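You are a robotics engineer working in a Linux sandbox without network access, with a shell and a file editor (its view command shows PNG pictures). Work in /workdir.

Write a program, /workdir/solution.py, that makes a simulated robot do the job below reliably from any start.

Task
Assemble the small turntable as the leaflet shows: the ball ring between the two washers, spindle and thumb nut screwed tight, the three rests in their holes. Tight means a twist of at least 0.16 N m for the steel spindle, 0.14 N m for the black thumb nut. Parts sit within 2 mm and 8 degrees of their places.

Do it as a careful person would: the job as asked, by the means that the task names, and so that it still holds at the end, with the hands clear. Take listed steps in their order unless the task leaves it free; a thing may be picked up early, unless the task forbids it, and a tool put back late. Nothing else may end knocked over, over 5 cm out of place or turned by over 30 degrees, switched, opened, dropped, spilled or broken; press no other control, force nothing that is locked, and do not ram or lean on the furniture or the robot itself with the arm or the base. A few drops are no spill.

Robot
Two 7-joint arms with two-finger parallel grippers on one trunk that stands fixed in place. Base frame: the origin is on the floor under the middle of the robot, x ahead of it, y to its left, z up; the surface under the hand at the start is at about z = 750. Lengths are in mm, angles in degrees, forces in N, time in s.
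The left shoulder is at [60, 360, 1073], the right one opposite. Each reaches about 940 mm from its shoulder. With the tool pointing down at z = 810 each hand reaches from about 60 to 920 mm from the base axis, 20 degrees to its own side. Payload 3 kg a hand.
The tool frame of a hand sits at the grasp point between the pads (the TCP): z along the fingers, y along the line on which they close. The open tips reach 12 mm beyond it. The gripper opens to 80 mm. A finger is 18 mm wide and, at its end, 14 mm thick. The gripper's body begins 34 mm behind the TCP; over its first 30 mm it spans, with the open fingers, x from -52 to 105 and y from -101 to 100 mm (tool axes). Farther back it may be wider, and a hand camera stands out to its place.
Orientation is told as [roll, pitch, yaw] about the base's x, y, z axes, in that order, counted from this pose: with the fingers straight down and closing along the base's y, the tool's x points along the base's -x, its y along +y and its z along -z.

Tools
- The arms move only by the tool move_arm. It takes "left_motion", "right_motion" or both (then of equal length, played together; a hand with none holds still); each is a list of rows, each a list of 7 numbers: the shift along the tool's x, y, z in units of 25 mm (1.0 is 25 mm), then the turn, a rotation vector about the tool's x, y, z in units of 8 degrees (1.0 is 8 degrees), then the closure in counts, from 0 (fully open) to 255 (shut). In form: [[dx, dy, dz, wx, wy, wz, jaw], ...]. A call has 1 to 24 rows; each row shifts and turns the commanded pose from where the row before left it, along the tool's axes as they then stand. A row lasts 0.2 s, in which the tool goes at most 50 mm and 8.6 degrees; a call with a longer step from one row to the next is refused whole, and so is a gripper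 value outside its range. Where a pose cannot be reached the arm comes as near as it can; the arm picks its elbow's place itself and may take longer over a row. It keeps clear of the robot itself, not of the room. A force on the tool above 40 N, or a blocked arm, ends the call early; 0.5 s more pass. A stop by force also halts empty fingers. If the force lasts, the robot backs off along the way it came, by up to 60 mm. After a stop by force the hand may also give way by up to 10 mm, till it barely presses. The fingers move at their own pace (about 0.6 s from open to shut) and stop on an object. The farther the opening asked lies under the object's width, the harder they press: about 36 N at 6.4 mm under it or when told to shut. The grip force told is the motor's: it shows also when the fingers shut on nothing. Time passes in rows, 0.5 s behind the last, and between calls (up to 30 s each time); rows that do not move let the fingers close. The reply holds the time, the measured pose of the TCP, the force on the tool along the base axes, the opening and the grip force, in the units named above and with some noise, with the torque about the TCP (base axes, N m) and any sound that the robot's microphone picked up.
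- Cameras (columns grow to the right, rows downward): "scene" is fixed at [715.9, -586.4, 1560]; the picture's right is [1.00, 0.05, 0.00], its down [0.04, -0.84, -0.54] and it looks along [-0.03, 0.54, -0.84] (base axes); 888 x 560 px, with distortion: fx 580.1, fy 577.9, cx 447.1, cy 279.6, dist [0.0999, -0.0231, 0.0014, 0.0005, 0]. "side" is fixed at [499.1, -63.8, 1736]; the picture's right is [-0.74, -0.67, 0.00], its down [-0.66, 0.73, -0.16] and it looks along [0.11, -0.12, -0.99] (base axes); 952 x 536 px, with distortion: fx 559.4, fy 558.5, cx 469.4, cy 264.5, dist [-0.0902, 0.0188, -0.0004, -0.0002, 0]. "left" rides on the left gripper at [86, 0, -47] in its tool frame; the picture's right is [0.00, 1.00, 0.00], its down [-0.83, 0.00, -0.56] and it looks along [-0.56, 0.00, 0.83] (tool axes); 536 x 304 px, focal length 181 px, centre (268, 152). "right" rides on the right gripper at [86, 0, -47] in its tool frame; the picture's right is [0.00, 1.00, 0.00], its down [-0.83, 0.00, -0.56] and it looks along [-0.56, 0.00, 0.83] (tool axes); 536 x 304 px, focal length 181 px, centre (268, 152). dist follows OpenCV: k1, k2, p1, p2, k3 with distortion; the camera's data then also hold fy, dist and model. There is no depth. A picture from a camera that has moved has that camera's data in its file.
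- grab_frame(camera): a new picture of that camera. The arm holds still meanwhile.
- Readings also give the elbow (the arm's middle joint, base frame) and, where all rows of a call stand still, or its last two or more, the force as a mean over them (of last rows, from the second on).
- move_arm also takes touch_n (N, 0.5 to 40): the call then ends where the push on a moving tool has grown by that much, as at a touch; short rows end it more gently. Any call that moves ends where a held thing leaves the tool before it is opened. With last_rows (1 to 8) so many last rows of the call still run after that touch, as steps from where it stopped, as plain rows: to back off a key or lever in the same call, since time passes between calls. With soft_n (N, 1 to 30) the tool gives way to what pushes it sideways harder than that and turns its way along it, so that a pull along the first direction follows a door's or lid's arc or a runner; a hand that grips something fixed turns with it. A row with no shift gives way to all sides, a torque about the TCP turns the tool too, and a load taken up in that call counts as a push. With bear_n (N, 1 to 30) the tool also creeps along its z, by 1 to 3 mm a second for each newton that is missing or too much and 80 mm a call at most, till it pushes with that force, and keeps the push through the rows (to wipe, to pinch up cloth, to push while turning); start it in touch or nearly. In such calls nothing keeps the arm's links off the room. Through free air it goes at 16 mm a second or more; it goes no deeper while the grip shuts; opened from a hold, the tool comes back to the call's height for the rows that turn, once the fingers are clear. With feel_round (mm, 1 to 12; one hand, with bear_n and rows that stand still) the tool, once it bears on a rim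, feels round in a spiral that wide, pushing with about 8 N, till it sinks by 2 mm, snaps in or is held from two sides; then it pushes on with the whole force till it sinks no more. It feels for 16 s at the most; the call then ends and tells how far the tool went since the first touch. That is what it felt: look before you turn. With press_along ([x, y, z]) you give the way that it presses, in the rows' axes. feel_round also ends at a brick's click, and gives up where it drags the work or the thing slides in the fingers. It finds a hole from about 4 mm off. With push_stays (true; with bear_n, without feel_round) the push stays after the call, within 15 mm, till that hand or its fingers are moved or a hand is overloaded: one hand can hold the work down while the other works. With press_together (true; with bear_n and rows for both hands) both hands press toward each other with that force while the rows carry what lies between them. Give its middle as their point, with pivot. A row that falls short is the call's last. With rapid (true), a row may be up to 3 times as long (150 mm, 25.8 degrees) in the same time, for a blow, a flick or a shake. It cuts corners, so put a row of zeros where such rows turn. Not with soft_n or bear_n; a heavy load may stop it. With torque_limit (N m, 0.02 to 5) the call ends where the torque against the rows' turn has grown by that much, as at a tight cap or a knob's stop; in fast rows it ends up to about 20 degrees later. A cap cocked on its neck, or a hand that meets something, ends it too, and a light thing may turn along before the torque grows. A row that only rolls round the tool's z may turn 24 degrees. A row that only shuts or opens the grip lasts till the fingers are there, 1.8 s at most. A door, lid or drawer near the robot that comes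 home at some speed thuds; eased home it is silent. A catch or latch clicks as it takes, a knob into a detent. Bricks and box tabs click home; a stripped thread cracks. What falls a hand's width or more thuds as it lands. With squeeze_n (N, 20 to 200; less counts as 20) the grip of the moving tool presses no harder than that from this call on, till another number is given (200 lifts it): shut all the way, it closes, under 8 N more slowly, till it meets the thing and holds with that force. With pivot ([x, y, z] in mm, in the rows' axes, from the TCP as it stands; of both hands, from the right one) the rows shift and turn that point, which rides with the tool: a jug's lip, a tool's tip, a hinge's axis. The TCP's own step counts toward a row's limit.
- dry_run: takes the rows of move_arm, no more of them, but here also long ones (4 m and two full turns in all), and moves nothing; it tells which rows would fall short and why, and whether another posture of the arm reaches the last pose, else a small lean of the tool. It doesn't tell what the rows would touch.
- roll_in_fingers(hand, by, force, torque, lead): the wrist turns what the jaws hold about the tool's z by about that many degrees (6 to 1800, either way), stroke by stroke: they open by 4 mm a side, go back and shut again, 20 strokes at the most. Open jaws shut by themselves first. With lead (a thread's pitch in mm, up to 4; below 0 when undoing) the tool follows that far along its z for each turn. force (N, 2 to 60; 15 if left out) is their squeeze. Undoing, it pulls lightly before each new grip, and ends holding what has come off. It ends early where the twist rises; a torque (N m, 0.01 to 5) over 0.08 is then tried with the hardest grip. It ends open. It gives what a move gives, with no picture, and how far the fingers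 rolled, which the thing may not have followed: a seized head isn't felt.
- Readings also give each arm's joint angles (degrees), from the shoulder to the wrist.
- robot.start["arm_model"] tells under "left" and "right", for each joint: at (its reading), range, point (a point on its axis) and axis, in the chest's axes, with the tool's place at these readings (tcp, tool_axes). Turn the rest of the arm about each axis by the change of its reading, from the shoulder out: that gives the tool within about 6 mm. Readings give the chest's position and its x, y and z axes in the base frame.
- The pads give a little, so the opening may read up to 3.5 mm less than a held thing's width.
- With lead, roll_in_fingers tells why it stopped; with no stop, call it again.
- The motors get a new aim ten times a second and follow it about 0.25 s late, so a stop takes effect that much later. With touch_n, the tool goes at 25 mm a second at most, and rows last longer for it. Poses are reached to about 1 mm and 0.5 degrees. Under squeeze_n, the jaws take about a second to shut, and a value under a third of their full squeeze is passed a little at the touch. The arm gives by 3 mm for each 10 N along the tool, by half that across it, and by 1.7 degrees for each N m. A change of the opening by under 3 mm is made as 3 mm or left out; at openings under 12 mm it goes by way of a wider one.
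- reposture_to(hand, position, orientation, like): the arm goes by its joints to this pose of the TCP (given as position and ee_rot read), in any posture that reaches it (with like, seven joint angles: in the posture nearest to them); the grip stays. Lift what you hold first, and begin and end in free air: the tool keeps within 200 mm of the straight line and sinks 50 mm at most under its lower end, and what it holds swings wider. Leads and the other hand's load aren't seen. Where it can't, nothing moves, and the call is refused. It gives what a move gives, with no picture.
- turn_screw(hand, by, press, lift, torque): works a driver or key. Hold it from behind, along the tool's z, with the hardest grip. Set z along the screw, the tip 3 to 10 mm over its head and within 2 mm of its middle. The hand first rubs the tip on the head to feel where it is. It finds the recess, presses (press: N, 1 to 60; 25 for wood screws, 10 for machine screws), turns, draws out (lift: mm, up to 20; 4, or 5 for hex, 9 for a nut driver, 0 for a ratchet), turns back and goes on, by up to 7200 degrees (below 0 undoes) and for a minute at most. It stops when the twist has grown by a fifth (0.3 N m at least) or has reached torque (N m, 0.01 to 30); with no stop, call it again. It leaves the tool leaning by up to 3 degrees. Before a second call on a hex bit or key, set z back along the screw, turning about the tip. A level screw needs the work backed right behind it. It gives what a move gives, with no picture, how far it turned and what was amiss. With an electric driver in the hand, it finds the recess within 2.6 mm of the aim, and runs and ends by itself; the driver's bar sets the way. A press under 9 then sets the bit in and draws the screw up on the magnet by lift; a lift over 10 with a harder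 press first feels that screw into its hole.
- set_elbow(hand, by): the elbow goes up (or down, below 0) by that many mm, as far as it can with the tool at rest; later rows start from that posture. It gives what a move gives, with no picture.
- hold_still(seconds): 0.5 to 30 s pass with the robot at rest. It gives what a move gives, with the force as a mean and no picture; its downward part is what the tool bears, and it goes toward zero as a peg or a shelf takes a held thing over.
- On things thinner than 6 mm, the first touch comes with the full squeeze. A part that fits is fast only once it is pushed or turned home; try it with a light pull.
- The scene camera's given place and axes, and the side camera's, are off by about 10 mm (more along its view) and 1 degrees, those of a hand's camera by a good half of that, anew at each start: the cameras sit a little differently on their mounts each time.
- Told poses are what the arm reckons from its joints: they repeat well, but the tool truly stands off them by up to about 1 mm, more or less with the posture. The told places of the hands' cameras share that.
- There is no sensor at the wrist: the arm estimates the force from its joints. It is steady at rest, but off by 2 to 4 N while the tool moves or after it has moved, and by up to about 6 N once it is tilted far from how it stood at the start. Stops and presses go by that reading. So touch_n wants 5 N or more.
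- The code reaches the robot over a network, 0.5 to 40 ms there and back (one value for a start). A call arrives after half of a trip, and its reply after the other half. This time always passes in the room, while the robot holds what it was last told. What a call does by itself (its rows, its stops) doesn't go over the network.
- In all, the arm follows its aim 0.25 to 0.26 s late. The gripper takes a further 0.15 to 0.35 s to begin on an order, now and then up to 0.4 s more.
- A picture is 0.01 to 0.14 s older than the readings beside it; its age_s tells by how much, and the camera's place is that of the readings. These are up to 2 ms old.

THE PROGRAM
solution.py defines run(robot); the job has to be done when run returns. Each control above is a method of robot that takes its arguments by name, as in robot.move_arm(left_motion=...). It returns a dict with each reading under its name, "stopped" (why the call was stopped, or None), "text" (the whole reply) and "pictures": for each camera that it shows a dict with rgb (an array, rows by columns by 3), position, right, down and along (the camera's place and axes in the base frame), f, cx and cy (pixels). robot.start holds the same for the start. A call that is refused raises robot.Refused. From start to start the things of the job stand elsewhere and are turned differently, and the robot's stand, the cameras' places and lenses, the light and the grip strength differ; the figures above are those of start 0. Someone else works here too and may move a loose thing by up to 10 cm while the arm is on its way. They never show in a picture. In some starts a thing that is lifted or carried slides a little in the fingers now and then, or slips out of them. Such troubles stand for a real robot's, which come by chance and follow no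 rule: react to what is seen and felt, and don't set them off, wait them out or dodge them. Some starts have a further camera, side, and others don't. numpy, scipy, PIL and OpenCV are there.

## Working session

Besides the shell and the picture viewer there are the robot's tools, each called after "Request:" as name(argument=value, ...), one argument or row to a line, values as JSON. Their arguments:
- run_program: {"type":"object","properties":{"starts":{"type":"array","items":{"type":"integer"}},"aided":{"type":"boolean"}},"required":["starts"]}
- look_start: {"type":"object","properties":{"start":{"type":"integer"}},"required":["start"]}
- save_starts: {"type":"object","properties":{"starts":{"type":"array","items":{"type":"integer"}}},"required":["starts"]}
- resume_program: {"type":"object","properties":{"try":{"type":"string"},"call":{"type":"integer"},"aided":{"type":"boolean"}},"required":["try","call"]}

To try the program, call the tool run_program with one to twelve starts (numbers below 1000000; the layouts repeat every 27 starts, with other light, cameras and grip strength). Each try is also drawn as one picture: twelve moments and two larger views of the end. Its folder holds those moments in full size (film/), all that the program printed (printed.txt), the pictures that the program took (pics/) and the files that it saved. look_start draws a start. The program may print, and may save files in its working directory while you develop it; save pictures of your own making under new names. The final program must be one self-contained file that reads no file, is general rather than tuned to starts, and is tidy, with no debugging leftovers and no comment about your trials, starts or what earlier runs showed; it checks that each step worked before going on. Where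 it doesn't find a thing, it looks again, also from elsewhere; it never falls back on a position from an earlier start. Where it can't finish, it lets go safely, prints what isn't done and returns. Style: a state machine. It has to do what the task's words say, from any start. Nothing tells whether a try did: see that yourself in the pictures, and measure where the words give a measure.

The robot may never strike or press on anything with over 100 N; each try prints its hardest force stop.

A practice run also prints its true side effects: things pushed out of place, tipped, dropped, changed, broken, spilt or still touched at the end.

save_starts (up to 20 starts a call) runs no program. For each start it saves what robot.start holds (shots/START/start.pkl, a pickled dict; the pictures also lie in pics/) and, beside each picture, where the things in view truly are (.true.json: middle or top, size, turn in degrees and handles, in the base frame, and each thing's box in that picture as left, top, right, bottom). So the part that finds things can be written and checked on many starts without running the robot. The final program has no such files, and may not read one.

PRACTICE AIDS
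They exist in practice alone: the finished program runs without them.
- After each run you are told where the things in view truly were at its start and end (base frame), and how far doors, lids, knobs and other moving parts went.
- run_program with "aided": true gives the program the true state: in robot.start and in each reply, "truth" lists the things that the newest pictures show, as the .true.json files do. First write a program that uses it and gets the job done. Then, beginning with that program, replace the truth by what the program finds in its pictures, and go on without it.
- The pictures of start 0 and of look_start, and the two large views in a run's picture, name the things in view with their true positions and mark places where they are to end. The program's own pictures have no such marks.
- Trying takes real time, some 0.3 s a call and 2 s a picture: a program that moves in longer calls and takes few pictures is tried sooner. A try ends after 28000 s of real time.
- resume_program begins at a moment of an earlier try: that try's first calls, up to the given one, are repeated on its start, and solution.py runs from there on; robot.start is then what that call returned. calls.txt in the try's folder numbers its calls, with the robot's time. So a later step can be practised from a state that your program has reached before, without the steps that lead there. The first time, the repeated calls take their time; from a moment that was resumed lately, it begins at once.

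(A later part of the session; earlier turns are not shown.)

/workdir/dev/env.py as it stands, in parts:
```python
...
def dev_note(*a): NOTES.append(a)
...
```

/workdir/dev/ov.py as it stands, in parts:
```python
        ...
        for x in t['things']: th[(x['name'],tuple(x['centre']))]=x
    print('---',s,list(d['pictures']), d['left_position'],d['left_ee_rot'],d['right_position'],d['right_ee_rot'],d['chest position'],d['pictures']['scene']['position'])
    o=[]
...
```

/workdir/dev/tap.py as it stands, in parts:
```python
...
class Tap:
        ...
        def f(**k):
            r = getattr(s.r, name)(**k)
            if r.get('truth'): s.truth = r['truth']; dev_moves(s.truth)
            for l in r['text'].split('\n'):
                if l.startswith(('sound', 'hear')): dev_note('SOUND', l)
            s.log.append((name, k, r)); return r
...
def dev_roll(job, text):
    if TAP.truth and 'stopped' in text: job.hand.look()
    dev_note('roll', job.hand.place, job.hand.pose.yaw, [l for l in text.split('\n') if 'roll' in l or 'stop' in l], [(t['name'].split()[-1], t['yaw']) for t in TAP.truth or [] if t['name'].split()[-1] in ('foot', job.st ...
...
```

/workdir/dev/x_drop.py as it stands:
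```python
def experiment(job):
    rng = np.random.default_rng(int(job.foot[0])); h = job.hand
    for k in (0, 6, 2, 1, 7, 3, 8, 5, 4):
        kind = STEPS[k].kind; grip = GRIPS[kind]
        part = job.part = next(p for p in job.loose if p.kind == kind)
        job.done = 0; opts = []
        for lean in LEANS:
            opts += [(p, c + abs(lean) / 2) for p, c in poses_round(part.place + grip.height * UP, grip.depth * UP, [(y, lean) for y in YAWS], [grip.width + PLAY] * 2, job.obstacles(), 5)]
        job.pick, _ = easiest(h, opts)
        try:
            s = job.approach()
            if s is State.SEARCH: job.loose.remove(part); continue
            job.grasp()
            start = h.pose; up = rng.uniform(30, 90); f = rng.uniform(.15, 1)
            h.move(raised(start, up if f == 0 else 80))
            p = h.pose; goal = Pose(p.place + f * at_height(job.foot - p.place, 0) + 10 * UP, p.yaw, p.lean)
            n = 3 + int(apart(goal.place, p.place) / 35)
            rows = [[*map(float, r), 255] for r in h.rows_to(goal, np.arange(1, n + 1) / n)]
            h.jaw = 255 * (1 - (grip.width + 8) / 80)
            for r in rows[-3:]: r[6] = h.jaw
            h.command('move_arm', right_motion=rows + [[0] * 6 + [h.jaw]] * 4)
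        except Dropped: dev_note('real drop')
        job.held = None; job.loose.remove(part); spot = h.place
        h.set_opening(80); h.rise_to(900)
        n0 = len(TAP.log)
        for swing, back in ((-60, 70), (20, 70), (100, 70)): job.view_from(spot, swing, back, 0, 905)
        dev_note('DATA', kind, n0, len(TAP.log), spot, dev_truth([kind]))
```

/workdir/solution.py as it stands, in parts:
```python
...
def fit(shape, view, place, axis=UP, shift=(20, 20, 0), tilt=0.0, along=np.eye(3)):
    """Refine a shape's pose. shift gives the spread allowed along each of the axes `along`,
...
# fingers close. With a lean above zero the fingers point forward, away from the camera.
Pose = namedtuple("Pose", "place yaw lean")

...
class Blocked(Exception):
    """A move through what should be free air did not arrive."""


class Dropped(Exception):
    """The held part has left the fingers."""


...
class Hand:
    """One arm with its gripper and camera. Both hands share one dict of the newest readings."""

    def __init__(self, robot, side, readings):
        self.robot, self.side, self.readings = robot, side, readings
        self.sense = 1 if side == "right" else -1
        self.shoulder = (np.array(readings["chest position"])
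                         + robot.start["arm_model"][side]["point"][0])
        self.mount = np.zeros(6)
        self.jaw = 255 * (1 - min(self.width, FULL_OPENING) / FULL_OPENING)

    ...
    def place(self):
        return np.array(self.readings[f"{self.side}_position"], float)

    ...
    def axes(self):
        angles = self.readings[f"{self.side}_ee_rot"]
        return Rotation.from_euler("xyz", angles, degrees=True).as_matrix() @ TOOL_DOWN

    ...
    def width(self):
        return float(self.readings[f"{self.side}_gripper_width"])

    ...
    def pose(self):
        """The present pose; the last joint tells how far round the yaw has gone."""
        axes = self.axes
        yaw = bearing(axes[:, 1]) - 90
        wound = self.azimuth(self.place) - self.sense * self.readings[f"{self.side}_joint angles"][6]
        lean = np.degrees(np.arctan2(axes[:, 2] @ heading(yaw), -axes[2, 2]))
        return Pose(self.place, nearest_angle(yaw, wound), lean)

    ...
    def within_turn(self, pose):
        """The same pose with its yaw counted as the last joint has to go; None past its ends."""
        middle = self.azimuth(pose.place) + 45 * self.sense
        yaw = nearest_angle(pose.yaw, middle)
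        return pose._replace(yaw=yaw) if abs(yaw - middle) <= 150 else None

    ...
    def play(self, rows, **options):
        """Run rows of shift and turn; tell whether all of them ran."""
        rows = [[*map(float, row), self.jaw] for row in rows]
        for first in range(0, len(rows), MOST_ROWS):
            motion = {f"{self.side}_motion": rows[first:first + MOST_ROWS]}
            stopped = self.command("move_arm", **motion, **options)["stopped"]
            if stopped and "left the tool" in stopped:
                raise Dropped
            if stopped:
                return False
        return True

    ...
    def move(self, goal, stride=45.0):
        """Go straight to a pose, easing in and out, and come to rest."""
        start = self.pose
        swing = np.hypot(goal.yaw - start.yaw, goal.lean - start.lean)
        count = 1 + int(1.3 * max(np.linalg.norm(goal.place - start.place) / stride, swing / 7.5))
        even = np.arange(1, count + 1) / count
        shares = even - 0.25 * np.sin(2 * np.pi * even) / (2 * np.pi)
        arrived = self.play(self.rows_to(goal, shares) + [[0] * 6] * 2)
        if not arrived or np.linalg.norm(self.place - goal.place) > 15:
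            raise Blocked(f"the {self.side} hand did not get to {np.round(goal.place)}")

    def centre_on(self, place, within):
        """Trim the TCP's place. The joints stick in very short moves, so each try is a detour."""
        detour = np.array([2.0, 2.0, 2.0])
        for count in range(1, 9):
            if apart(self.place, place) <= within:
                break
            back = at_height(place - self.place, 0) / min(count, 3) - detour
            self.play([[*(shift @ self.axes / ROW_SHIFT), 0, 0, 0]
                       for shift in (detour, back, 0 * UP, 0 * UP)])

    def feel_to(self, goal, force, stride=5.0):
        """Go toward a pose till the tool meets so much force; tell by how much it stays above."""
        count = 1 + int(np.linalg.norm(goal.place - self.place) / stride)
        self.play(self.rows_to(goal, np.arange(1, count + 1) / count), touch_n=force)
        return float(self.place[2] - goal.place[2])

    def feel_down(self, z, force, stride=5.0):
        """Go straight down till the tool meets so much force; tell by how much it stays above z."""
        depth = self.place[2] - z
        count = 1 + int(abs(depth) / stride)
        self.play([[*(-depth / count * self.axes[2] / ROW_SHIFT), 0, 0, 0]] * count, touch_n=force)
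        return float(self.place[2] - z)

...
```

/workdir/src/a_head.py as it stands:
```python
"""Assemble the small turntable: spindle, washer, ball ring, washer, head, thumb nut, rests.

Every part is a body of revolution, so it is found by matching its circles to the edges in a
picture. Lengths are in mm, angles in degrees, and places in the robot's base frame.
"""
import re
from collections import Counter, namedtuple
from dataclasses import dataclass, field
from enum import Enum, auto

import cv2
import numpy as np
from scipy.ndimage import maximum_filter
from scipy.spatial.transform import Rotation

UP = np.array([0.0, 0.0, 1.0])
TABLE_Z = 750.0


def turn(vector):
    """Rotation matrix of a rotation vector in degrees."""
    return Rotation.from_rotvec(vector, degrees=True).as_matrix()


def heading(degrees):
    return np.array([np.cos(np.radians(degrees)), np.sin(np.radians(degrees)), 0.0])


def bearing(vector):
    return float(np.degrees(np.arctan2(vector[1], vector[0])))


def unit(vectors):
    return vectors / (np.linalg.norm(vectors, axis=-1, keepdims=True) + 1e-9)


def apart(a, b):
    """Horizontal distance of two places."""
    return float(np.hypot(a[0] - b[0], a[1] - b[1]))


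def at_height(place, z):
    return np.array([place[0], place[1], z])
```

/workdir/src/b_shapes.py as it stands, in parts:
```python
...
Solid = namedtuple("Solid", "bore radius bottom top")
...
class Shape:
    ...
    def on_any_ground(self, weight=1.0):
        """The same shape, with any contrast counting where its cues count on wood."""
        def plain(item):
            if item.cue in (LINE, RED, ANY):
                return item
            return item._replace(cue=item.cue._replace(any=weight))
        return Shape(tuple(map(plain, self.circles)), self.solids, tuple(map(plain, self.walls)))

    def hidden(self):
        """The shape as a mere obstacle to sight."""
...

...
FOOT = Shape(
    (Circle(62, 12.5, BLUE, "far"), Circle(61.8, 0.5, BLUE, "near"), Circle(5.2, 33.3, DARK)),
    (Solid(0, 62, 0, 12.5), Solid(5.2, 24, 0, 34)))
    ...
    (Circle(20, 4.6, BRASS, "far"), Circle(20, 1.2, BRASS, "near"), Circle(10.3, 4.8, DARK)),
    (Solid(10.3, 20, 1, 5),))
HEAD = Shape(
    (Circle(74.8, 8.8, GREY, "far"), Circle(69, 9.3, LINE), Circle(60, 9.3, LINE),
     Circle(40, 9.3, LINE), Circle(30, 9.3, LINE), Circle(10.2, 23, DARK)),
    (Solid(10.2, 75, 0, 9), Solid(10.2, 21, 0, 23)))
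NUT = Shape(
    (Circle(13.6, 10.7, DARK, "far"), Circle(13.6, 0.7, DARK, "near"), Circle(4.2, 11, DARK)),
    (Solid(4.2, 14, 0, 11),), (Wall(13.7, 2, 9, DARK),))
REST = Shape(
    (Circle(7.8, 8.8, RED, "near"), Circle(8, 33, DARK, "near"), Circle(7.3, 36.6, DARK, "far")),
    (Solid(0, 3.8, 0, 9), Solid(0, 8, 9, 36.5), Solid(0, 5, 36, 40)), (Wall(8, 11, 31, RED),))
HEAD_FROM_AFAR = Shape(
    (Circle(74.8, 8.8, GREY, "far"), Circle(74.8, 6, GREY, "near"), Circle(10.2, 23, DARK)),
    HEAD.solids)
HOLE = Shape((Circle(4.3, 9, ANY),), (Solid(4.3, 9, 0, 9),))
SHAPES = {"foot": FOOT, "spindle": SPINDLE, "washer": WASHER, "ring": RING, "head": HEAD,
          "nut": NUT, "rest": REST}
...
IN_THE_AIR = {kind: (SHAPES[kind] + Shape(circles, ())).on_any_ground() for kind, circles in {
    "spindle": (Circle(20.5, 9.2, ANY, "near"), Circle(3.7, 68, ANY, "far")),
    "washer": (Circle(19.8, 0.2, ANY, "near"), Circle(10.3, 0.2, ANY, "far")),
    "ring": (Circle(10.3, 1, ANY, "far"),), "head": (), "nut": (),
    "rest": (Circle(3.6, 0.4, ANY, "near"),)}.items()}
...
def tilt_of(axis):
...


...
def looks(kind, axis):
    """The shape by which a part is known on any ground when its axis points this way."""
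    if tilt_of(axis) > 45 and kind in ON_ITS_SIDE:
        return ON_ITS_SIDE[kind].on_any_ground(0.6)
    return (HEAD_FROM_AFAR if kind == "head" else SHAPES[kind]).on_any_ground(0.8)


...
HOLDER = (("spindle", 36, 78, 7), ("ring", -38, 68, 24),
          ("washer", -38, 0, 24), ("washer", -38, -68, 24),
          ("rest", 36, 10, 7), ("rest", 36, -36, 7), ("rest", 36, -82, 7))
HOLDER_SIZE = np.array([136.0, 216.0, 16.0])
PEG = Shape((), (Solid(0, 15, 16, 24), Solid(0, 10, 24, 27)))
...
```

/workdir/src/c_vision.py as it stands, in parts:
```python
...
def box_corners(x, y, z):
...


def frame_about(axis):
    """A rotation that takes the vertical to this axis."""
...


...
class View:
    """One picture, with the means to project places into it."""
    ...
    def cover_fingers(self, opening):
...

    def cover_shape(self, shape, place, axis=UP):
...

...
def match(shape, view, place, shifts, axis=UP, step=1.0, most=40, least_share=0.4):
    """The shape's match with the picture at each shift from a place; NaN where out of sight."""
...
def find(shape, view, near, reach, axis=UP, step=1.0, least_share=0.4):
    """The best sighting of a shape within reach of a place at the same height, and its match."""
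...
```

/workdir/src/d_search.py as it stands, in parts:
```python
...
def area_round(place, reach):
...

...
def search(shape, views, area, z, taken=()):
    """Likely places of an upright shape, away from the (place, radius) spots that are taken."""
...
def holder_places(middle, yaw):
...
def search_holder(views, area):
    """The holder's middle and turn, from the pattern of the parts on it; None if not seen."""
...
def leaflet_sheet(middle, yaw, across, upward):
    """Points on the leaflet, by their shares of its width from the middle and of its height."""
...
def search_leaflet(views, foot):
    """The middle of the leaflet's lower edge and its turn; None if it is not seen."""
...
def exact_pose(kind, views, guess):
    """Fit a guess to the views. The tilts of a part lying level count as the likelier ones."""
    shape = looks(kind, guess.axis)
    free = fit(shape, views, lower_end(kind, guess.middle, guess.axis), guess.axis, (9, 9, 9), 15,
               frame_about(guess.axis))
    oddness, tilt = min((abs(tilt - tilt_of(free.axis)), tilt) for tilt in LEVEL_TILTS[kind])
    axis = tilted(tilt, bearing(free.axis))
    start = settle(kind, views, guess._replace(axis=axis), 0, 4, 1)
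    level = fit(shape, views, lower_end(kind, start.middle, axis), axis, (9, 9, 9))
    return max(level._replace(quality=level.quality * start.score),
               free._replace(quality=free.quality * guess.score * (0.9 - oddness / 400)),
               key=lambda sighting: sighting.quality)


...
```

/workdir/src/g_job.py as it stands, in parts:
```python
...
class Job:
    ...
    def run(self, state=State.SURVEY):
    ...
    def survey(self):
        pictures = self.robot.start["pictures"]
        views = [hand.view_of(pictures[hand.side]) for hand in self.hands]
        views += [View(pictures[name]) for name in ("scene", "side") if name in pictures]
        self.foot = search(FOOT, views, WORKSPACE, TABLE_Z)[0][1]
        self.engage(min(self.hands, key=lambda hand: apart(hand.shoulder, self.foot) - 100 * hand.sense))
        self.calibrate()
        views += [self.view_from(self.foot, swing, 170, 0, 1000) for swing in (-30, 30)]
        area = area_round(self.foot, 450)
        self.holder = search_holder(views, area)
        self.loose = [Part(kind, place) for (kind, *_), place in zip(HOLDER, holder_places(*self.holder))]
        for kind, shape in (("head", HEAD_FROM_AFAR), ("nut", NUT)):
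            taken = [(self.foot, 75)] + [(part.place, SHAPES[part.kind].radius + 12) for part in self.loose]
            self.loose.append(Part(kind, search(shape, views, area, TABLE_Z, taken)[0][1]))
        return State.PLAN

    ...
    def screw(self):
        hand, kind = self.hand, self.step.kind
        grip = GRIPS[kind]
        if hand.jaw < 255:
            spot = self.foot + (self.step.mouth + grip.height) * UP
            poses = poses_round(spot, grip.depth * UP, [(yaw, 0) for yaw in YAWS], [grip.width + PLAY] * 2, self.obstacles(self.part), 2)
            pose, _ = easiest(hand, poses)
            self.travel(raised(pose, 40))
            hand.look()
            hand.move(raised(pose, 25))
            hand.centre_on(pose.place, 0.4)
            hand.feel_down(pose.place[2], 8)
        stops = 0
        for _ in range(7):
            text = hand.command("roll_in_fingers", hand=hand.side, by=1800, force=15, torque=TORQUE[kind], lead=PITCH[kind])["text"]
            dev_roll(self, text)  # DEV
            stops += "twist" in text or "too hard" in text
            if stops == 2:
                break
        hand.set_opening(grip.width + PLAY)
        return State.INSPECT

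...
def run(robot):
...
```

```bash
cd /workdir && mkdir -p old && cp src/*.py old/ && rm src/g_job.py && cat > src/e_hand.py <<'EOF'
# --------------------------------------------------------------------------- moving a hand

# A pose of the tool: its yaw about the vertical, and its lean about the line on which the
# fingers close. With a lean above zero the fingers point forward, away from the camera.
Pose = namedtuple("Pose", "place yaw lean")

# A part in the fingers: its shape, and its lower end and its axis in the tool's axes.
Held = namedtuple("Held", "shape offset axis")

TOOL_DOWN = np.diag([-1.0, 1.0, -1.0])
FULL_OPENING, TIP = 80.0, 12.0
ROW_SHIFT, ROW_TURN, MOST_ROWS = 25.0, 8.0, 24
PAUSE = [[0] * 6] * 2
WRIST_BEHIND, WRIST_ASIDE, WRIST_REACH = 207.0, 88.0, 706.0


class Blocked(Exception):
    """A move through what should be free air did not arrive."""


class Dropped(Exception):
    """The held part has left the fingers."""


def tool_axes(pose):
    return turn(pose.yaw * UP) @ turn([0, -pose.lean, 0]) @ TOOL_DOWN


def shifted(pose, by):
    return pose._replace(place=pose.place + by)


def raised(pose, by):
    return shifted(pose, by * UP)


def between(start, goal, share):
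    return Pose(*(a + share * (b - a) for a, b in zip(start, goal)))


def nearest_angle(angle, to):
    return to + (angle - to + 180) % 360 - 180


class Hand:
    """One arm with its gripper and camera. Both hands share one dict of the newest readings."""

    def __init__(self, robot, side, readings):
        self.robot, self.side, self.readings = robot, side, readings
        self.sense = 1 if side == "right" else -1
        self.shoulder = (np.array(readings["chest position"])
                         + robot.start["arm_model"][side]["point"][0])
        self.mount = np.zeros(6)
        self.calibrated = False
        self.jaw = 255 * (1 - min(self.width, FULL_OPENING) / FULL_OPENING)
        self.held = None
        self.shunned = []

    @property
    def place(self):
        return np.array(self.readings[f"{self.side}_position"], float)

    @property
    def axes(self):
        angles = self.readings[f"{self.side}_ee_rot"]
        return Rotation.from_euler("xyz", angles, degrees=True).as_matrix() @ TOOL_DOWN

    @property
    def width(self):
        return float(self.readings[f"{self.side}_gripper_width"])

    @property
    def pose(self):
        """The present pose; the last joint tells how far round the yaw has gone."""
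        axes = self.axes
        yaw = bearing(axes[:, 1]) - 90
        last_joint = self.readings[f"{self.side}_joint angles"][6]
        wound = self.azimuth(self.place) - self.sense * last_joint
        lean = np.degrees(np.arctan2(axes[:, 2] @ heading(yaw), -axes[2, 2]))
        return Pose(self.place, nearest_angle(yaw, wound), lean)

    @property
    def held_end(self):
        return self.place + self.axes @ self.held.offset

    def azimuth(self, place):
        return bearing(place - self.shoulder)

    def within_turn(self, pose):
        """The same pose with its yaw counted as the last joint has to go; None past its ends."""
        middle = self.azimuth(pose.place) + 45 * self.sense
        yaw = nearest_angle(pose.yaw, middle)
        return pose._replace(yaw=yaw) if abs(yaw - middle) <= 150 else None

    def spare_reach(self, pose):
        along = tool_axes(pose)[:, 2]
        flange = pose.place - WRIST_BEHIND * along - self.shoulder
        wrist = flange - WRIST_ASIDE * unit(flange - (flange @ along) * along)
        return WRIST_REACH - float(np.linalg.norm(wrist))

    def rows_through(self, poses):
        place, axes, rows = self.place, self.axes, []
        for pose in poses:
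            swing = Rotation.from_matrix(axes.T @ tool_axes(pose)).as_rotvec(degrees=True)
            rows.append([*((pose.place - place) @ axes / ROW_SHIFT), *(swing / ROW_TURN)])
            place, axes = pose.place, tool_axes(pose)
        return rows

    def motion(self, rows):
        return {f"{self.side}_motion": [[*map(float, row), self.jaw] for row in rows]}

    def reaches(self, pose):
        """Whether the arm can come down to a pose from above."""
        over = raised(pose, 70)
        way = [between(self.pose, over, share) for share in np.arange(1, 13) / 12] + [pose]
        reply = self.robot.dry_run(**self.motion(self.rows_through(way)))
        dev_note("dry", pose, reply["text"][:150].replace("\n", " | "))  # DEV
        return "fall short" not in reply["text"]

    def command(self, name, **arguments):
        reply = getattr(self.robot, name)(**arguments)
        self.readings.update(reply)
        return reply

    def play(self, rows, **options):
        """Run rows of shift and turn; tell whether all of them ran."""
        for first in range(0, len(rows), MOST_ROWS):
            motion = self.motion(rows[first:first + MOST_ROWS])
            stopped = self.command("move_arm", **motion, **options)["stopped"] or ""
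            if self.held and (self.width < 4 or "left the tool" in stopped):
                raise Dropped
            if stopped:
                return False
        return True

    def move(self, goal, stride=45.0):
        """Go straight to a pose, easing in and out, and come to rest."""
        start = self.pose
        stride = min(stride, 30.0) if self.held else stride
        swing = np.hypot(goal.yaw - start.yaw, goal.lean - start.lean)
        count = 1 + int(1.3 * max(np.linalg.norm(goal.place - start.place) / stride, swing / 7.5))
        even = np.arange(1, count + 1) / count
        shares = even - 0.25 * np.sin(2 * np.pi * even) / (2 * np.pi)
        arrived = self.play(self.rows_through(between(start, goal, s) for s in shares) + PAUSE)
        if not arrived or np.linalg.norm(self.place - goal.place) > 15:
            self.shunned.append(goal)
            raise Blocked(f"the {self.side} hand did not get to {np.round(goal.place)}")

    def rise_to(self, z, stride=45.0):
        if z > self.place[2] + 1:
            self.move(raised(self.pose, z - self.place[2]), stride)

    def centre_on(self, place, within):
        """Trim the TCP's place. The joints stick in very short moves, so each try is a detour."""
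        detour = np.array([2.0, 2.0, 2.0])
        for count in range(1, 9):
            if apart(self.place, place) <= within:
                break
            back = at_height(place - self.place, 0) / min(count, 3) - detour
            rows = [[*(shift @ self.axes / ROW_SHIFT), 0, 0, 0] for shift in (detour, back)]
            self.play(rows + PAUSE)

    def feel_to(self, goal, force, stride=5.0):
        """Go toward a pose till the tool meets so much force; tell by how much it stays above."""
        start = self.pose
        count = 1 + int(np.linalg.norm(goal.place - start.place) / stride)
        way = [between(start, goal, share) for share in np.arange(1, count + 1) / count]
        self.play(self.rows_through(way), touch_n=force)
        return float(self.place[2] - goal.place[2])

    def feel_down(self, z, force, stride=5.0):
        """Go straight down till the tool meets so much force; tell by how much it stays above z."""
        depth = self.place[2] - z
        count = 1 + int(abs(depth) / stride)
        row = [*(-depth / count * self.axes[2] / ROW_SHIFT), 0, 0, 0]
        self.play([row] * count, touch_n=force)
        return float(self.place[2] - z)

    def feel_round(self, reach):
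        """Bear down on a rim and feel round for the opening."""
        self.play(PAUSE, bear_n=10, feel_round=reach, press_along=(-self.axes[2]).tolist())

    def set_opening(self, opening):
        self.held = None
        self.jaw = float(255 * (1 - opening / FULL_OPENING))
        self.play(PAUSE[:1])

    def roll(self, by, thread):
        """Turn a threaded part. Tells how far the fingers rolled and the twist that ended it."""
        self.held = None
        reply = self.command("roll_in_fingers", hand=self.side, by=by, force=15,
                             torque=thread.torque, lead=float(np.sign(by) * thread.pitch))
        dev_roll(self, reply)  # DEV
        stopped = reply["stopped"] or ""
        slipped = re.search(r"about ([\d.]+) N m", stopped)
        twist = float(slipped[1]) if slipped else thread.torque * ("torque asked" in stopped)
        return abs(reply["fingers rolled"]), twist

    def view_of(self, picture):
        view = View(picture, (self.place, self.axes), self.mount)
        view.cover_fingers(self.width)
        return view

    def look(self):
        return self.view_of(self.robot.grab_frame(camera=self.side)["pictures"][self.side])

    def see_held(self, view):
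        """Follow the held part where it has slid or swung in the fingers, and mask it."""
        shape, axes = self.held.shape, self.axes
        leeway = 8 if abs(self.pose.lean) > STEEP else 0
        slides = box_corners(np.arange(-leeway, leeway + 0.1, 0.5), [0], np.arange(-22, 3, 0.5))
        slides = slides @ turn(self.pose.yaw * UP).T
        found = []
        for swing in (0, -7, 7, -14, 14, -22, 22, -32, 32):
            rotation = axes @ turn([0, swing, 0])
            place, axis = self.place + rotation @ self.held.offset, rotation @ self.held.axis
            scores = match(shape, view, place, slides, axis, least_share=0)
            scores = np.nan_to_num(scores) + 0.1 * (abs(slides[:, 2]) < 1) + 0.12 * (swing == 0)
            found.append((scores.max(), swing, place + slides[scores.argmax()], axis))
        _, swing, place, axis = max(found, key=lambda entry: entry[0])
        spread = (2, 0, 1) if leeway else (0, 0, 5)
        seen = fit(shape, [view], place, axis, spread, (0, 3 if swing else 0),
                   turn(self.pose.yaw * UP))
        dev_note("held", (seen.place - self.held_end) @ turn(self.pose.yaw * UP), "swing", swing, seen.quality, [f[0] for f in found])  # DEV
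        if seen.quality > 0.4 and (swing or leeway or abs(seen.place - self.held_end)[2] > 1.5):
            self.held = Held(shape, (seen.place - self.place) @ axes, seen.axis @ axes)
        view.cover_shape(shape, self.held_end, axes @ self.held.axis)
EOF
cat > src/f_bench.py <<'EOF'
# --------------------------------------------------------------------------- what is on the table

# A step: the heights over the table of the part's lower end, where it first meets its
# counterpart and where it ends.
Step = namedtuple("Step", "kind mouth seat")
STEPS = (Step("spindle", 34, 25), Step("washer", 84, 46), Step("ring", 84, 50),
         Step("washer", 84, 56), Step("head", 84, 60), Step("nut", 92.3, 84.3),
         Step("rest", 69, 60), Step("rest", 69, 60), Step("rest", 69, 60))
HOLES, HOLE_CIRCLE = range(3), 50.0


@dataclass(eq=False)
class Part:
    """A loose part: the middle of its lower end, its axis, and whether it has gone astray."""

    kind: str
    place: np.ndarray
    axis: np.ndarray = field(default_factory=UP.copy)
    strayed: bool = False

    @property
    def shape(self):
        return SHAPES[self.kind]

    @property
    def middle(self):
        return self.place + self.shape.height / 2 * self.axis


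def surface(shape, place, axis=UP, spacing=6.0):
    """Points on a shape's walls and top faces."""
    points = []
    for bore, radius, bottom, top in shape.solids:
        circles = [(radius, z) for z in np.linspace(bottom, top, 2 + int((top - bottom) / spacing))]
        circles += [(r, top) for r in np.arange(radius - spacing, bore, -spacing)]
        for r, z in circles:
            angles = np.linspace(0, 2 * np.pi, 8 + int(2 * np.pi * r / spacing), endpoint=False)
            points.append(np.column_stack([r * np.cos(angles), r * np.sin(angles), z + 0 * angles]))
    return place + np.vstack(points) @ frame_about(axis).T


class Bench:
    """What is known of the things on the table and of how far the turntable is built."""

    def __init__(self):
        self.foot = None
        self.loose = []
        self.holder = self.leaflet = np.zeros((0, 3))
        self.spots = []
        self.done = 0
        self.head_turn = 0.0
        self.filled = []

    @property
    def step(self):
        return STEPS[self.done]

    def stack(self, extra=0, head=HEAD):
        """The shape of the foot with the parts on it, but for the rests."""
        steps = [step for step in STEPS[:self.done + extra] if step.kind != "rest"]
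        shape = FOOT.hidden() if any(step.kind == "head" for step in steps) else FOOT
        for step in steps:
            part = head.on_any_ground() if step.kind == "head" else SHAPES[step.kind].hidden()
            shape += part.raised(step.seat)
        return shape

    def hole_place(self, hole, turned=0.0):
        angle = self.head_turn + turned + 120 * hole
        return self.foot + HOLE_CIRCLE * heading(angle) + STEPS[-1].seat * UP

    def target(self, hole):
        """Where the lower end of this step's part is to end."""
        return self.foot + self.step.seat * UP if hole is None else self.hole_place(hole)

    def others(self, part):
        """All parts but this one, loose or built in."""
        built = [Part(step.kind, self.foot + step.seat * UP)
                 for step in STEPS[:self.done] if step.kind != "rest"]
        built += [Part("rest", self.hole_place(hole)) for hole in self.filled]
        return built + [other for other in self.loose if other is not part]

    def low_things(self, without=None):
        """Points on all that stands on the table, but for the leaflet."""
        parts = [Part("foot", self.foot)] + self.others(without)
        return np.vstack([self.holder] + [surface(p.shape, p.place, p.axis) for p in parts])

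    def obstacles(self, without=None):
        return np.vstack([self.low_things(without), self.leaflet])

    def free_spots(self, part):
        """Places on the table with room for a part, the roomiest first."""
        points = self.obstacles(part)
        spots = [(a + b) / 2 for a, b in combinations_with_replacement(self.spots, 2)]
        room = [np.linalg.norm((points - spot)[:, :2], axis=1).min() for spot in spots]
        needed = max(part.shape.radius, part.shape.height) + 8
        return [spots[i] for i in np.argsort(room)[::-1] if room[i] > needed]

    def see_leaflet(self, views):
        found = search_leaflet(views, self.foot)
        if found:
            shares = box_corners(np.linspace(-0.5, 0.5, 36), np.linspace(0, 1, 25), [0])
            self.leaflet = leaflet_sheet(*found, shares[:, 0], shares[:, 1])

    def see_parts(self, views):
        """Find the holder and all the parts; tell the name of what is not seen."""
        area = area_round(self.foot, 450)
        found = search_holder(views, area)
        if not found:
            return "holder"
        middle, yaw = found
        parts = [Part(kind, place) for (kind, *_), place in zip(HOLDER, holder_places(*found))]
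        for part in parts:
            best, _ = max((find(part.shape, view, part.place, 9) for view in views
                           if view.error == min(other.error for other in views)),
                          key=lambda entry: entry[1])
            dev_note("stock", part.kind, best.place - part.place, best.quality, _)  # DEV
            part.place = best.place if best.quality > 0.6 else part.place
        for kind, shape, least in (("head", HEAD_FROM_AFAR, 0.8), ("nut", NUT, 0.8)):
            taken = [(self.foot, 75)] + [(part.place, part.shape.radius + 12) for part in parts]
            ranked = search(shape, views, area, TABLE_Z, taken)
            dev_note("stock", kind, ranked[:2])  # DEV
            if not ranked or ranked[0][0] < least:
                return kind
            parts.append(Part(kind, ranked[0][1]))
        half = HOLDER_SIZE / 2
        top = box_corners(np.linspace(-half[0], half[0], 24), np.linspace(-half[1], half[1], 37),
                          [HOLDER_SIZE[2]]) @ turn(yaw * UP).T + middle
        pegs = [surface(PEG, at_height(part.place, TABLE_Z)) for part in parts
                if part.kind in ("washer", "ring")]
        self.holder, self.loose = np.vstack([top, *pegs]), parts
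        self.spots = [at_height(place, TABLE_Z) for place in [self.foot] + [p.place for p in parts]]
        return None

    def see_stack(self, view, extra=0):
        """Find the exact place of what is built so far; tell whether it is seen."""
        sighting, score = find(self.stack(extra), view, self.foot, 30, step=1.5, least_share=0.2)
        dev_note("stack", sighting.place - self.foot, sighting.quality, score)  # DEV
        seen = sighting.quality > 0.5 and score > 0.35
        if seen:
            self.foot = sighting.place
        return seen

    def see_holes(self, view, filled, aim=None):
        """Find how the head is turned, by its open holes and by the rests in the others.

        What error is left is put into the foot's place, so that the hole aimed at is exact."""
        turns = np.arange(0, 360, 2)
        open_, taken = (np.nan_to_num([match(shape, view, self.hole_place(0, angle), HERE)[0]
                                       for angle in turns], nan=0.3) for shape in (HOLE, REST))
        total = sum(np.roll(taken if hole in filled else open_, -60 * hole) for hole in HOLES)
        best = np.argmax(total + 0.1 * np.cos(np.radians(turns)) + 0.1 * (turns == 0))
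        dev_note("holes", turns[best], total.max(), np.sort(total)[-30])  # DEV
        self.head_turn += turns[best]
        for hole in sorted(set(HOLES) - set(filled), key=lambda hole: hole == aim):
            seen = fit(HOLE, [view], self.hole_place(hole))
            dev_note("hole", hole, seen.place - self.hole_place(hole), seen.quality)  # DEV
            if seen.quality > 0.6 and apart(seen.place, self.hole_place(hole)) < 3:
                self.head_turn = bearing(seen.place - self.foot) - 120 * hole
                if hole == aim:
                    self.foot = self.foot + seen.place - self.hole_place(hole)
EOF
cat > src/g_plan.py <<'EOF'
# --------------------------------------------------------------------------- choosing poses

# A grip: the part's width, the heights on it that the pads may take (the best first), and how
# far beyond the TCP they take it.
Grip = namedtuple("Grip", "width heights depth")
GRIPS = {"spindle": Grip(20, (41, 34, 48), 0), "washer": Grip(40, (2,), 4),
         "ring": Grip(40, (3,), 3), "head": Grip(42, (17,), 6), "nut": Grip(28, (7,), 7),
         "rest": Grip(16, (25, 19, 31), 0)}

# A thread: its pitch, the twist to ask for and the twist that counts as tight (N m).
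Thread = namedtuple("Thread", "pitch torque tight")
THREADS = {"spindle": Thread(1.5, 0.28, 0.16), "nut": Thread(1.25, 0.26, 0.14)}

# Palm, camera, the palm's back and wrist, as ranges along the tool's x, y and z.
BODY = (((-34, 34), (-102, 102), (-130, -35)), ((30, 108), (-27, 27), (-130, -35)),
        ((-53, -30), (-45, 45), (-130, -34)), ((-60, 60), (-60, 60), (-270, -130)))
LEAST_GAP, AMPLE_GAP = 1.5, 15.0
WIDE_PLAY, NARROW_PLAY = 16.0, 8.0
YAWS = np.arange(0, 360, 15)
LEANS = (0, 8, -8, 15, -15, 22, -22, 30, -30)
SET_DOWN_LEANS = (-30, 15)
SET_DOWN_COST = 200.0

Choice = namedtuple("Choice", "cost pose detail", defaults=(None,))
NO_CHOICE = Choice(np.inf, None)
Pick = namedtuple("Pick", "hand opening height hole")


def hand_boxes(openings):
    """The hand's body and what its fingers sweep between two openings: box, axis, low and high."""
    boxes = list(BODY)
    for side in (-1, 1):
        for half, thick, z in ((9, 14, (-10, TIP - 1.2)), (11, 27, (-35, -10))):
            boxes.append(((-half, half), sorted(side * (np.array(openings) / 2 + [0, thick])), z))
    return np.array(boxes, float)


def depths(pose, boxes):
    """How far each box reaches under the TCP."""
    return -(boxes * tool_axes(pose)[2][:, None]).min(2).sum(1)


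def gaps(pose, points, openings=(0, FULL_OPENING)):
    """How far each of the hand's boxes stays from these points and from the table."""
    boxes, local = hand_boxes(openings), (points - pose.place) @ tool_axes(pose)
    outside = np.maximum(boxes[:, None, :, 0] - local, local - boxes[:, None, :, 1])
    nearest = np.linalg.norm(np.maximum(outside, 0), axis=2).min(1, initial=np.inf)
    return np.minimum(nearest, pose.place[2] - depths(pose, boxes) - TABLE_Z)


def hang(pose, held):
    """How far the lowest point of the hand, or of what it holds, lies under the TCP."""
    lowest = depths(pose, hand_boxes((0, FULL_OPENING))).max()
    if held:
        points = surface(held.shape, held.offset, held.axis) @ tool_axes(pose).T
        lowest = max(lowest, -points[:, 2].min())
    return float(lowest)


def poses_round(spot, offset, yaws, lean, openings, points, most_lift=0):
    """Poses that bring an offset in the tool's axes down to a spot, rated by their crowding.

    A pose that does not clear the points is lifted a little, or else left out."""
    points = points[np.linalg.norm((points - spot)[:, :2], axis=1) < 150 + 2 * abs(lean)]
    choices = []
    for yaw in yaws:
        pose = Pose(spot, yaw, lean)
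        pose = shifted(pose, -tool_axes(pose) @ offset)
        for lift in np.arange(0, most_lift + 0.1):
            room = gaps(raised(pose, lift), points, openings)
            if room.min() < LEAST_GAP:
                continue
            if all(gaps(raised(pose, lift + up), points, openings).min() > 0 for up in (20, 45)):
                crowding = np.sum(np.maximum(1 - room / AMPLE_GAP, 0) ** 2)
                choices.append(Choice(10 * crowding + lift, raised(pose, lift)))
            break
    return choices


def rated_for(hand, choices):
    """The choices that this hand can take, with its effort added to their cost, the best first."""
    rated = []
    for cost, pose, detail in choices:
        pose = hand.within_turn(pose)
        if pose is None:
            continue
        spare = min(hand.spare_reach(pose), hand.spare_reach(raised(pose, 100)))
        swing = abs(pose.yaw - hand.azimuth(pose.place))
        failures = sum(apart(pose.place, other.place) < 30 and abs(pose.yaw - other.yaw) < 25
                       for other in hand.shunned)
        if spare >= 0 and (abs(pose.lean) < STEEP or swing <= 125):
            cost += swing / 60 + max(0.0, 15 - spare) / 5 + 30 * failures
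            rated.append(Choice(cost, pose, detail))
    return sorted(rated, key=lambda choice: choice.cost)


def easiest(hand, choices):
    """The best choice that the hand reaches; a pose that leans far is tried in a dry run."""
    return next((choice for choice in rated_for(hand, choices)[:8]
                 if abs(choice.pose.lean) < 25 or hand.reaches(choice.pose)), NO_CHOICE)


def grasp_of(place, axes, part, height):
    """How a part comes to sit in fingers at this place; they centre it and set it square."""
    axis = unit(part.axis @ axes * [1, 0, 1])
    spot = (part.place + height * part.axis - place) @ axes * [1, 0, 1]
    return Held(IN_THE_AIR[part.kind], spot - height * axis, axis)


def upright_lean(held):
    """The lean of the tool that sets the held part upright."""
    return float(np.degrees(np.arctan2(-held.axis[0], -held.axis[2])))


def plan_goal(bench, hand, part, held, holes, yaws=YAWS):
    """The pose that sets a held part where the hand lets go of it, and into which hole."""
    step, lean, width = bench.step, upright_lean(held), GRIPS[part.kind].width
    if not -93 < lean < 35:
        return NO_CHOICE
    points, choices = bench.obstacles(part), []
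    for hole in holes:
        spot = bench.target(hole) + (step.mouth - step.seat) * (part.kind in THREADS) * UP
        nearness = -apart(spot, hand.shoulder) / 10 + apart(bench.foot, hand.shoulder) / 10 + 5
        choices += [Choice(cost + nearness + (lean / 15) ** 2, pose, hole) for cost, pose, _ in
                    poses_round(spot, held.offset, yaws, lean, (width - 2, width + WIDE_PLAY),
                                points, 14 if part.kind in ("washer", "ring") else 0)]
    return easiest(hand, choices)


def grasps(bench, part):
    """Rated poses that take a part, each with its opening and the height taken on the part."""
    grip, points = GRIPS[part.kind], bench.obstacles()
    slender = part.shape.height > 2 * part.shape.radius
    skews = {yaw: abs(part.axis @ heading(yaw + 90)) for yaw in YAWS + bearing(part.axis)}
    yaws = [yaw for yaw, skew in skews.items() if skew < (0.52 if slender else 0.12)]
    heights = grip.heights if part.strayed else grip.heights[:1]
    for lean, play, height in product(LEANS, (WIDE_PLAY, NARROW_PLAY), heights):
        extra = abs(lean) / 2 + 25 * (play == NARROW_PLAY) + abs(height - grip.heights[0])
        for cost, pose, _ in poses_round(part.place + height * part.axis, grip.depth * UP, yaws,
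                                         lean, [grip.width + play] * 2, points, 11 - grip.depth):
            yield Choice(cost + extra + 60 * skews[pose.yaw], pose, (grip.width + play, height))


def plan_pick(bench, hands, part, holes):
    """The best way to take a part and bring it to its place; hands[0] is the one at work.

    A grasp that cannot set the part upright serves to lay it down elsewhere, at a cost."""
    choices, best = list(grasps(bench, part)), NO_CHOICE
    for hand in hands:
        goals = {}
        for cost, pose, (opening, height) in rated_for(hand, choices):
            cost += 4 * (hand is not hands[0]) + 4 * (not hand.calibrated)
            if cost >= best.cost:
                break
            held = grasp_of(pose.place, tool_axes(pose), part, height)
            lean = round(upright_lean(held))
            if (lean, height) not in goals:
                goals[lean, height] = plan_goal(bench, hand, part, held, holes)
            goal = goals[lean, height]
            cost += min(goal.cost, SET_DOWN_COST + abs(lean - np.clip(lean, *SET_DOWN_LEANS)) / 4)
            if cost < best.cost and (abs(pose.lean) < 25 or hand.reaches(pose)):
                best = Choice(cost, pose, Pick(hand, opening, height, goal.detail))
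    return best


def plan_set_down(bench, hand, part):
    """A pose just over a free spot, from which the held part can be taken up in a better way."""
    held, lean = hand.held, upright_lean(hand.held)
    lying = part.shape.height > 2 * part.shape.radius and abs(lean) > STEEP
    lean = 0.0 if lying else float(np.clip(lean, *SET_DOWN_LEANS))
    points, choices = bench.obstacles(part), []
    for rank, spot in enumerate(bench.free_spots(part)[:12]):
        facing = hand.azimuth(spot) + 180 * (held.axis[0] < 0)
        yaws = facing + np.arange(-45, 46, 15) if lying else YAWS
        over = spot + (hang(Pose(spot, 0, lean), held) + 10) * UP
        choices += [Choice(cost + rank, pose) for cost, pose, _ in
                    poses_round(over, 0 * UP, yaws, lean, (0, FULL_OPENING), points)]
    return easiest(hand, choices)
EOF
python - <<'EOF'
import re
p='/workdir/src/a_head.py';s=open(p).read()
s=s.replace("from collections import Counter, namedtuple\n","from collections import Counter, namedtuple\nfrom contextlib import suppress\n").replace("from enum import Enum, auto\n","from enum import Enum, auto\nfrom itertools import combinations_with_replacement, product\n")
s=s.replace("TABLE_Z = 750.0\n","TABLE_Z = 750.0\nSTEEP = 45.0\n")
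open(p,'w').write(s)
p='/workdir/src/b_shapes.py';s=open(p).read()
s=s.replace("    (Solid(10.3, 20, 1, 5),))","    (Solid(10.3, 20, 1, 5), Solid(13, 17, 0, 6)))").replace("tilt_of(axis) > 45","tilt_of(axis) > STEEP")
open(p,'w').write(s)
p='/workdir/src/d_search.py';s=open(p).read()
s=s.replace("""    return max(level._replace(quality=level.quality * start.score),
               free._replace(quality=free.quality * guess.score * (0.9 - oddness / 400)),
               key=lambda sighting: sighting.quality)""","""    level = level._replace(quality=level.quality * start.score)
    free = free._replace(quality=free.quality * guess.score * (0.9 - oddness / 400))
    return level if oddness < 6 or level.quality > free.quality else free""")
open(p,'w').write(s)
EOF
```

```text
(no output)
```

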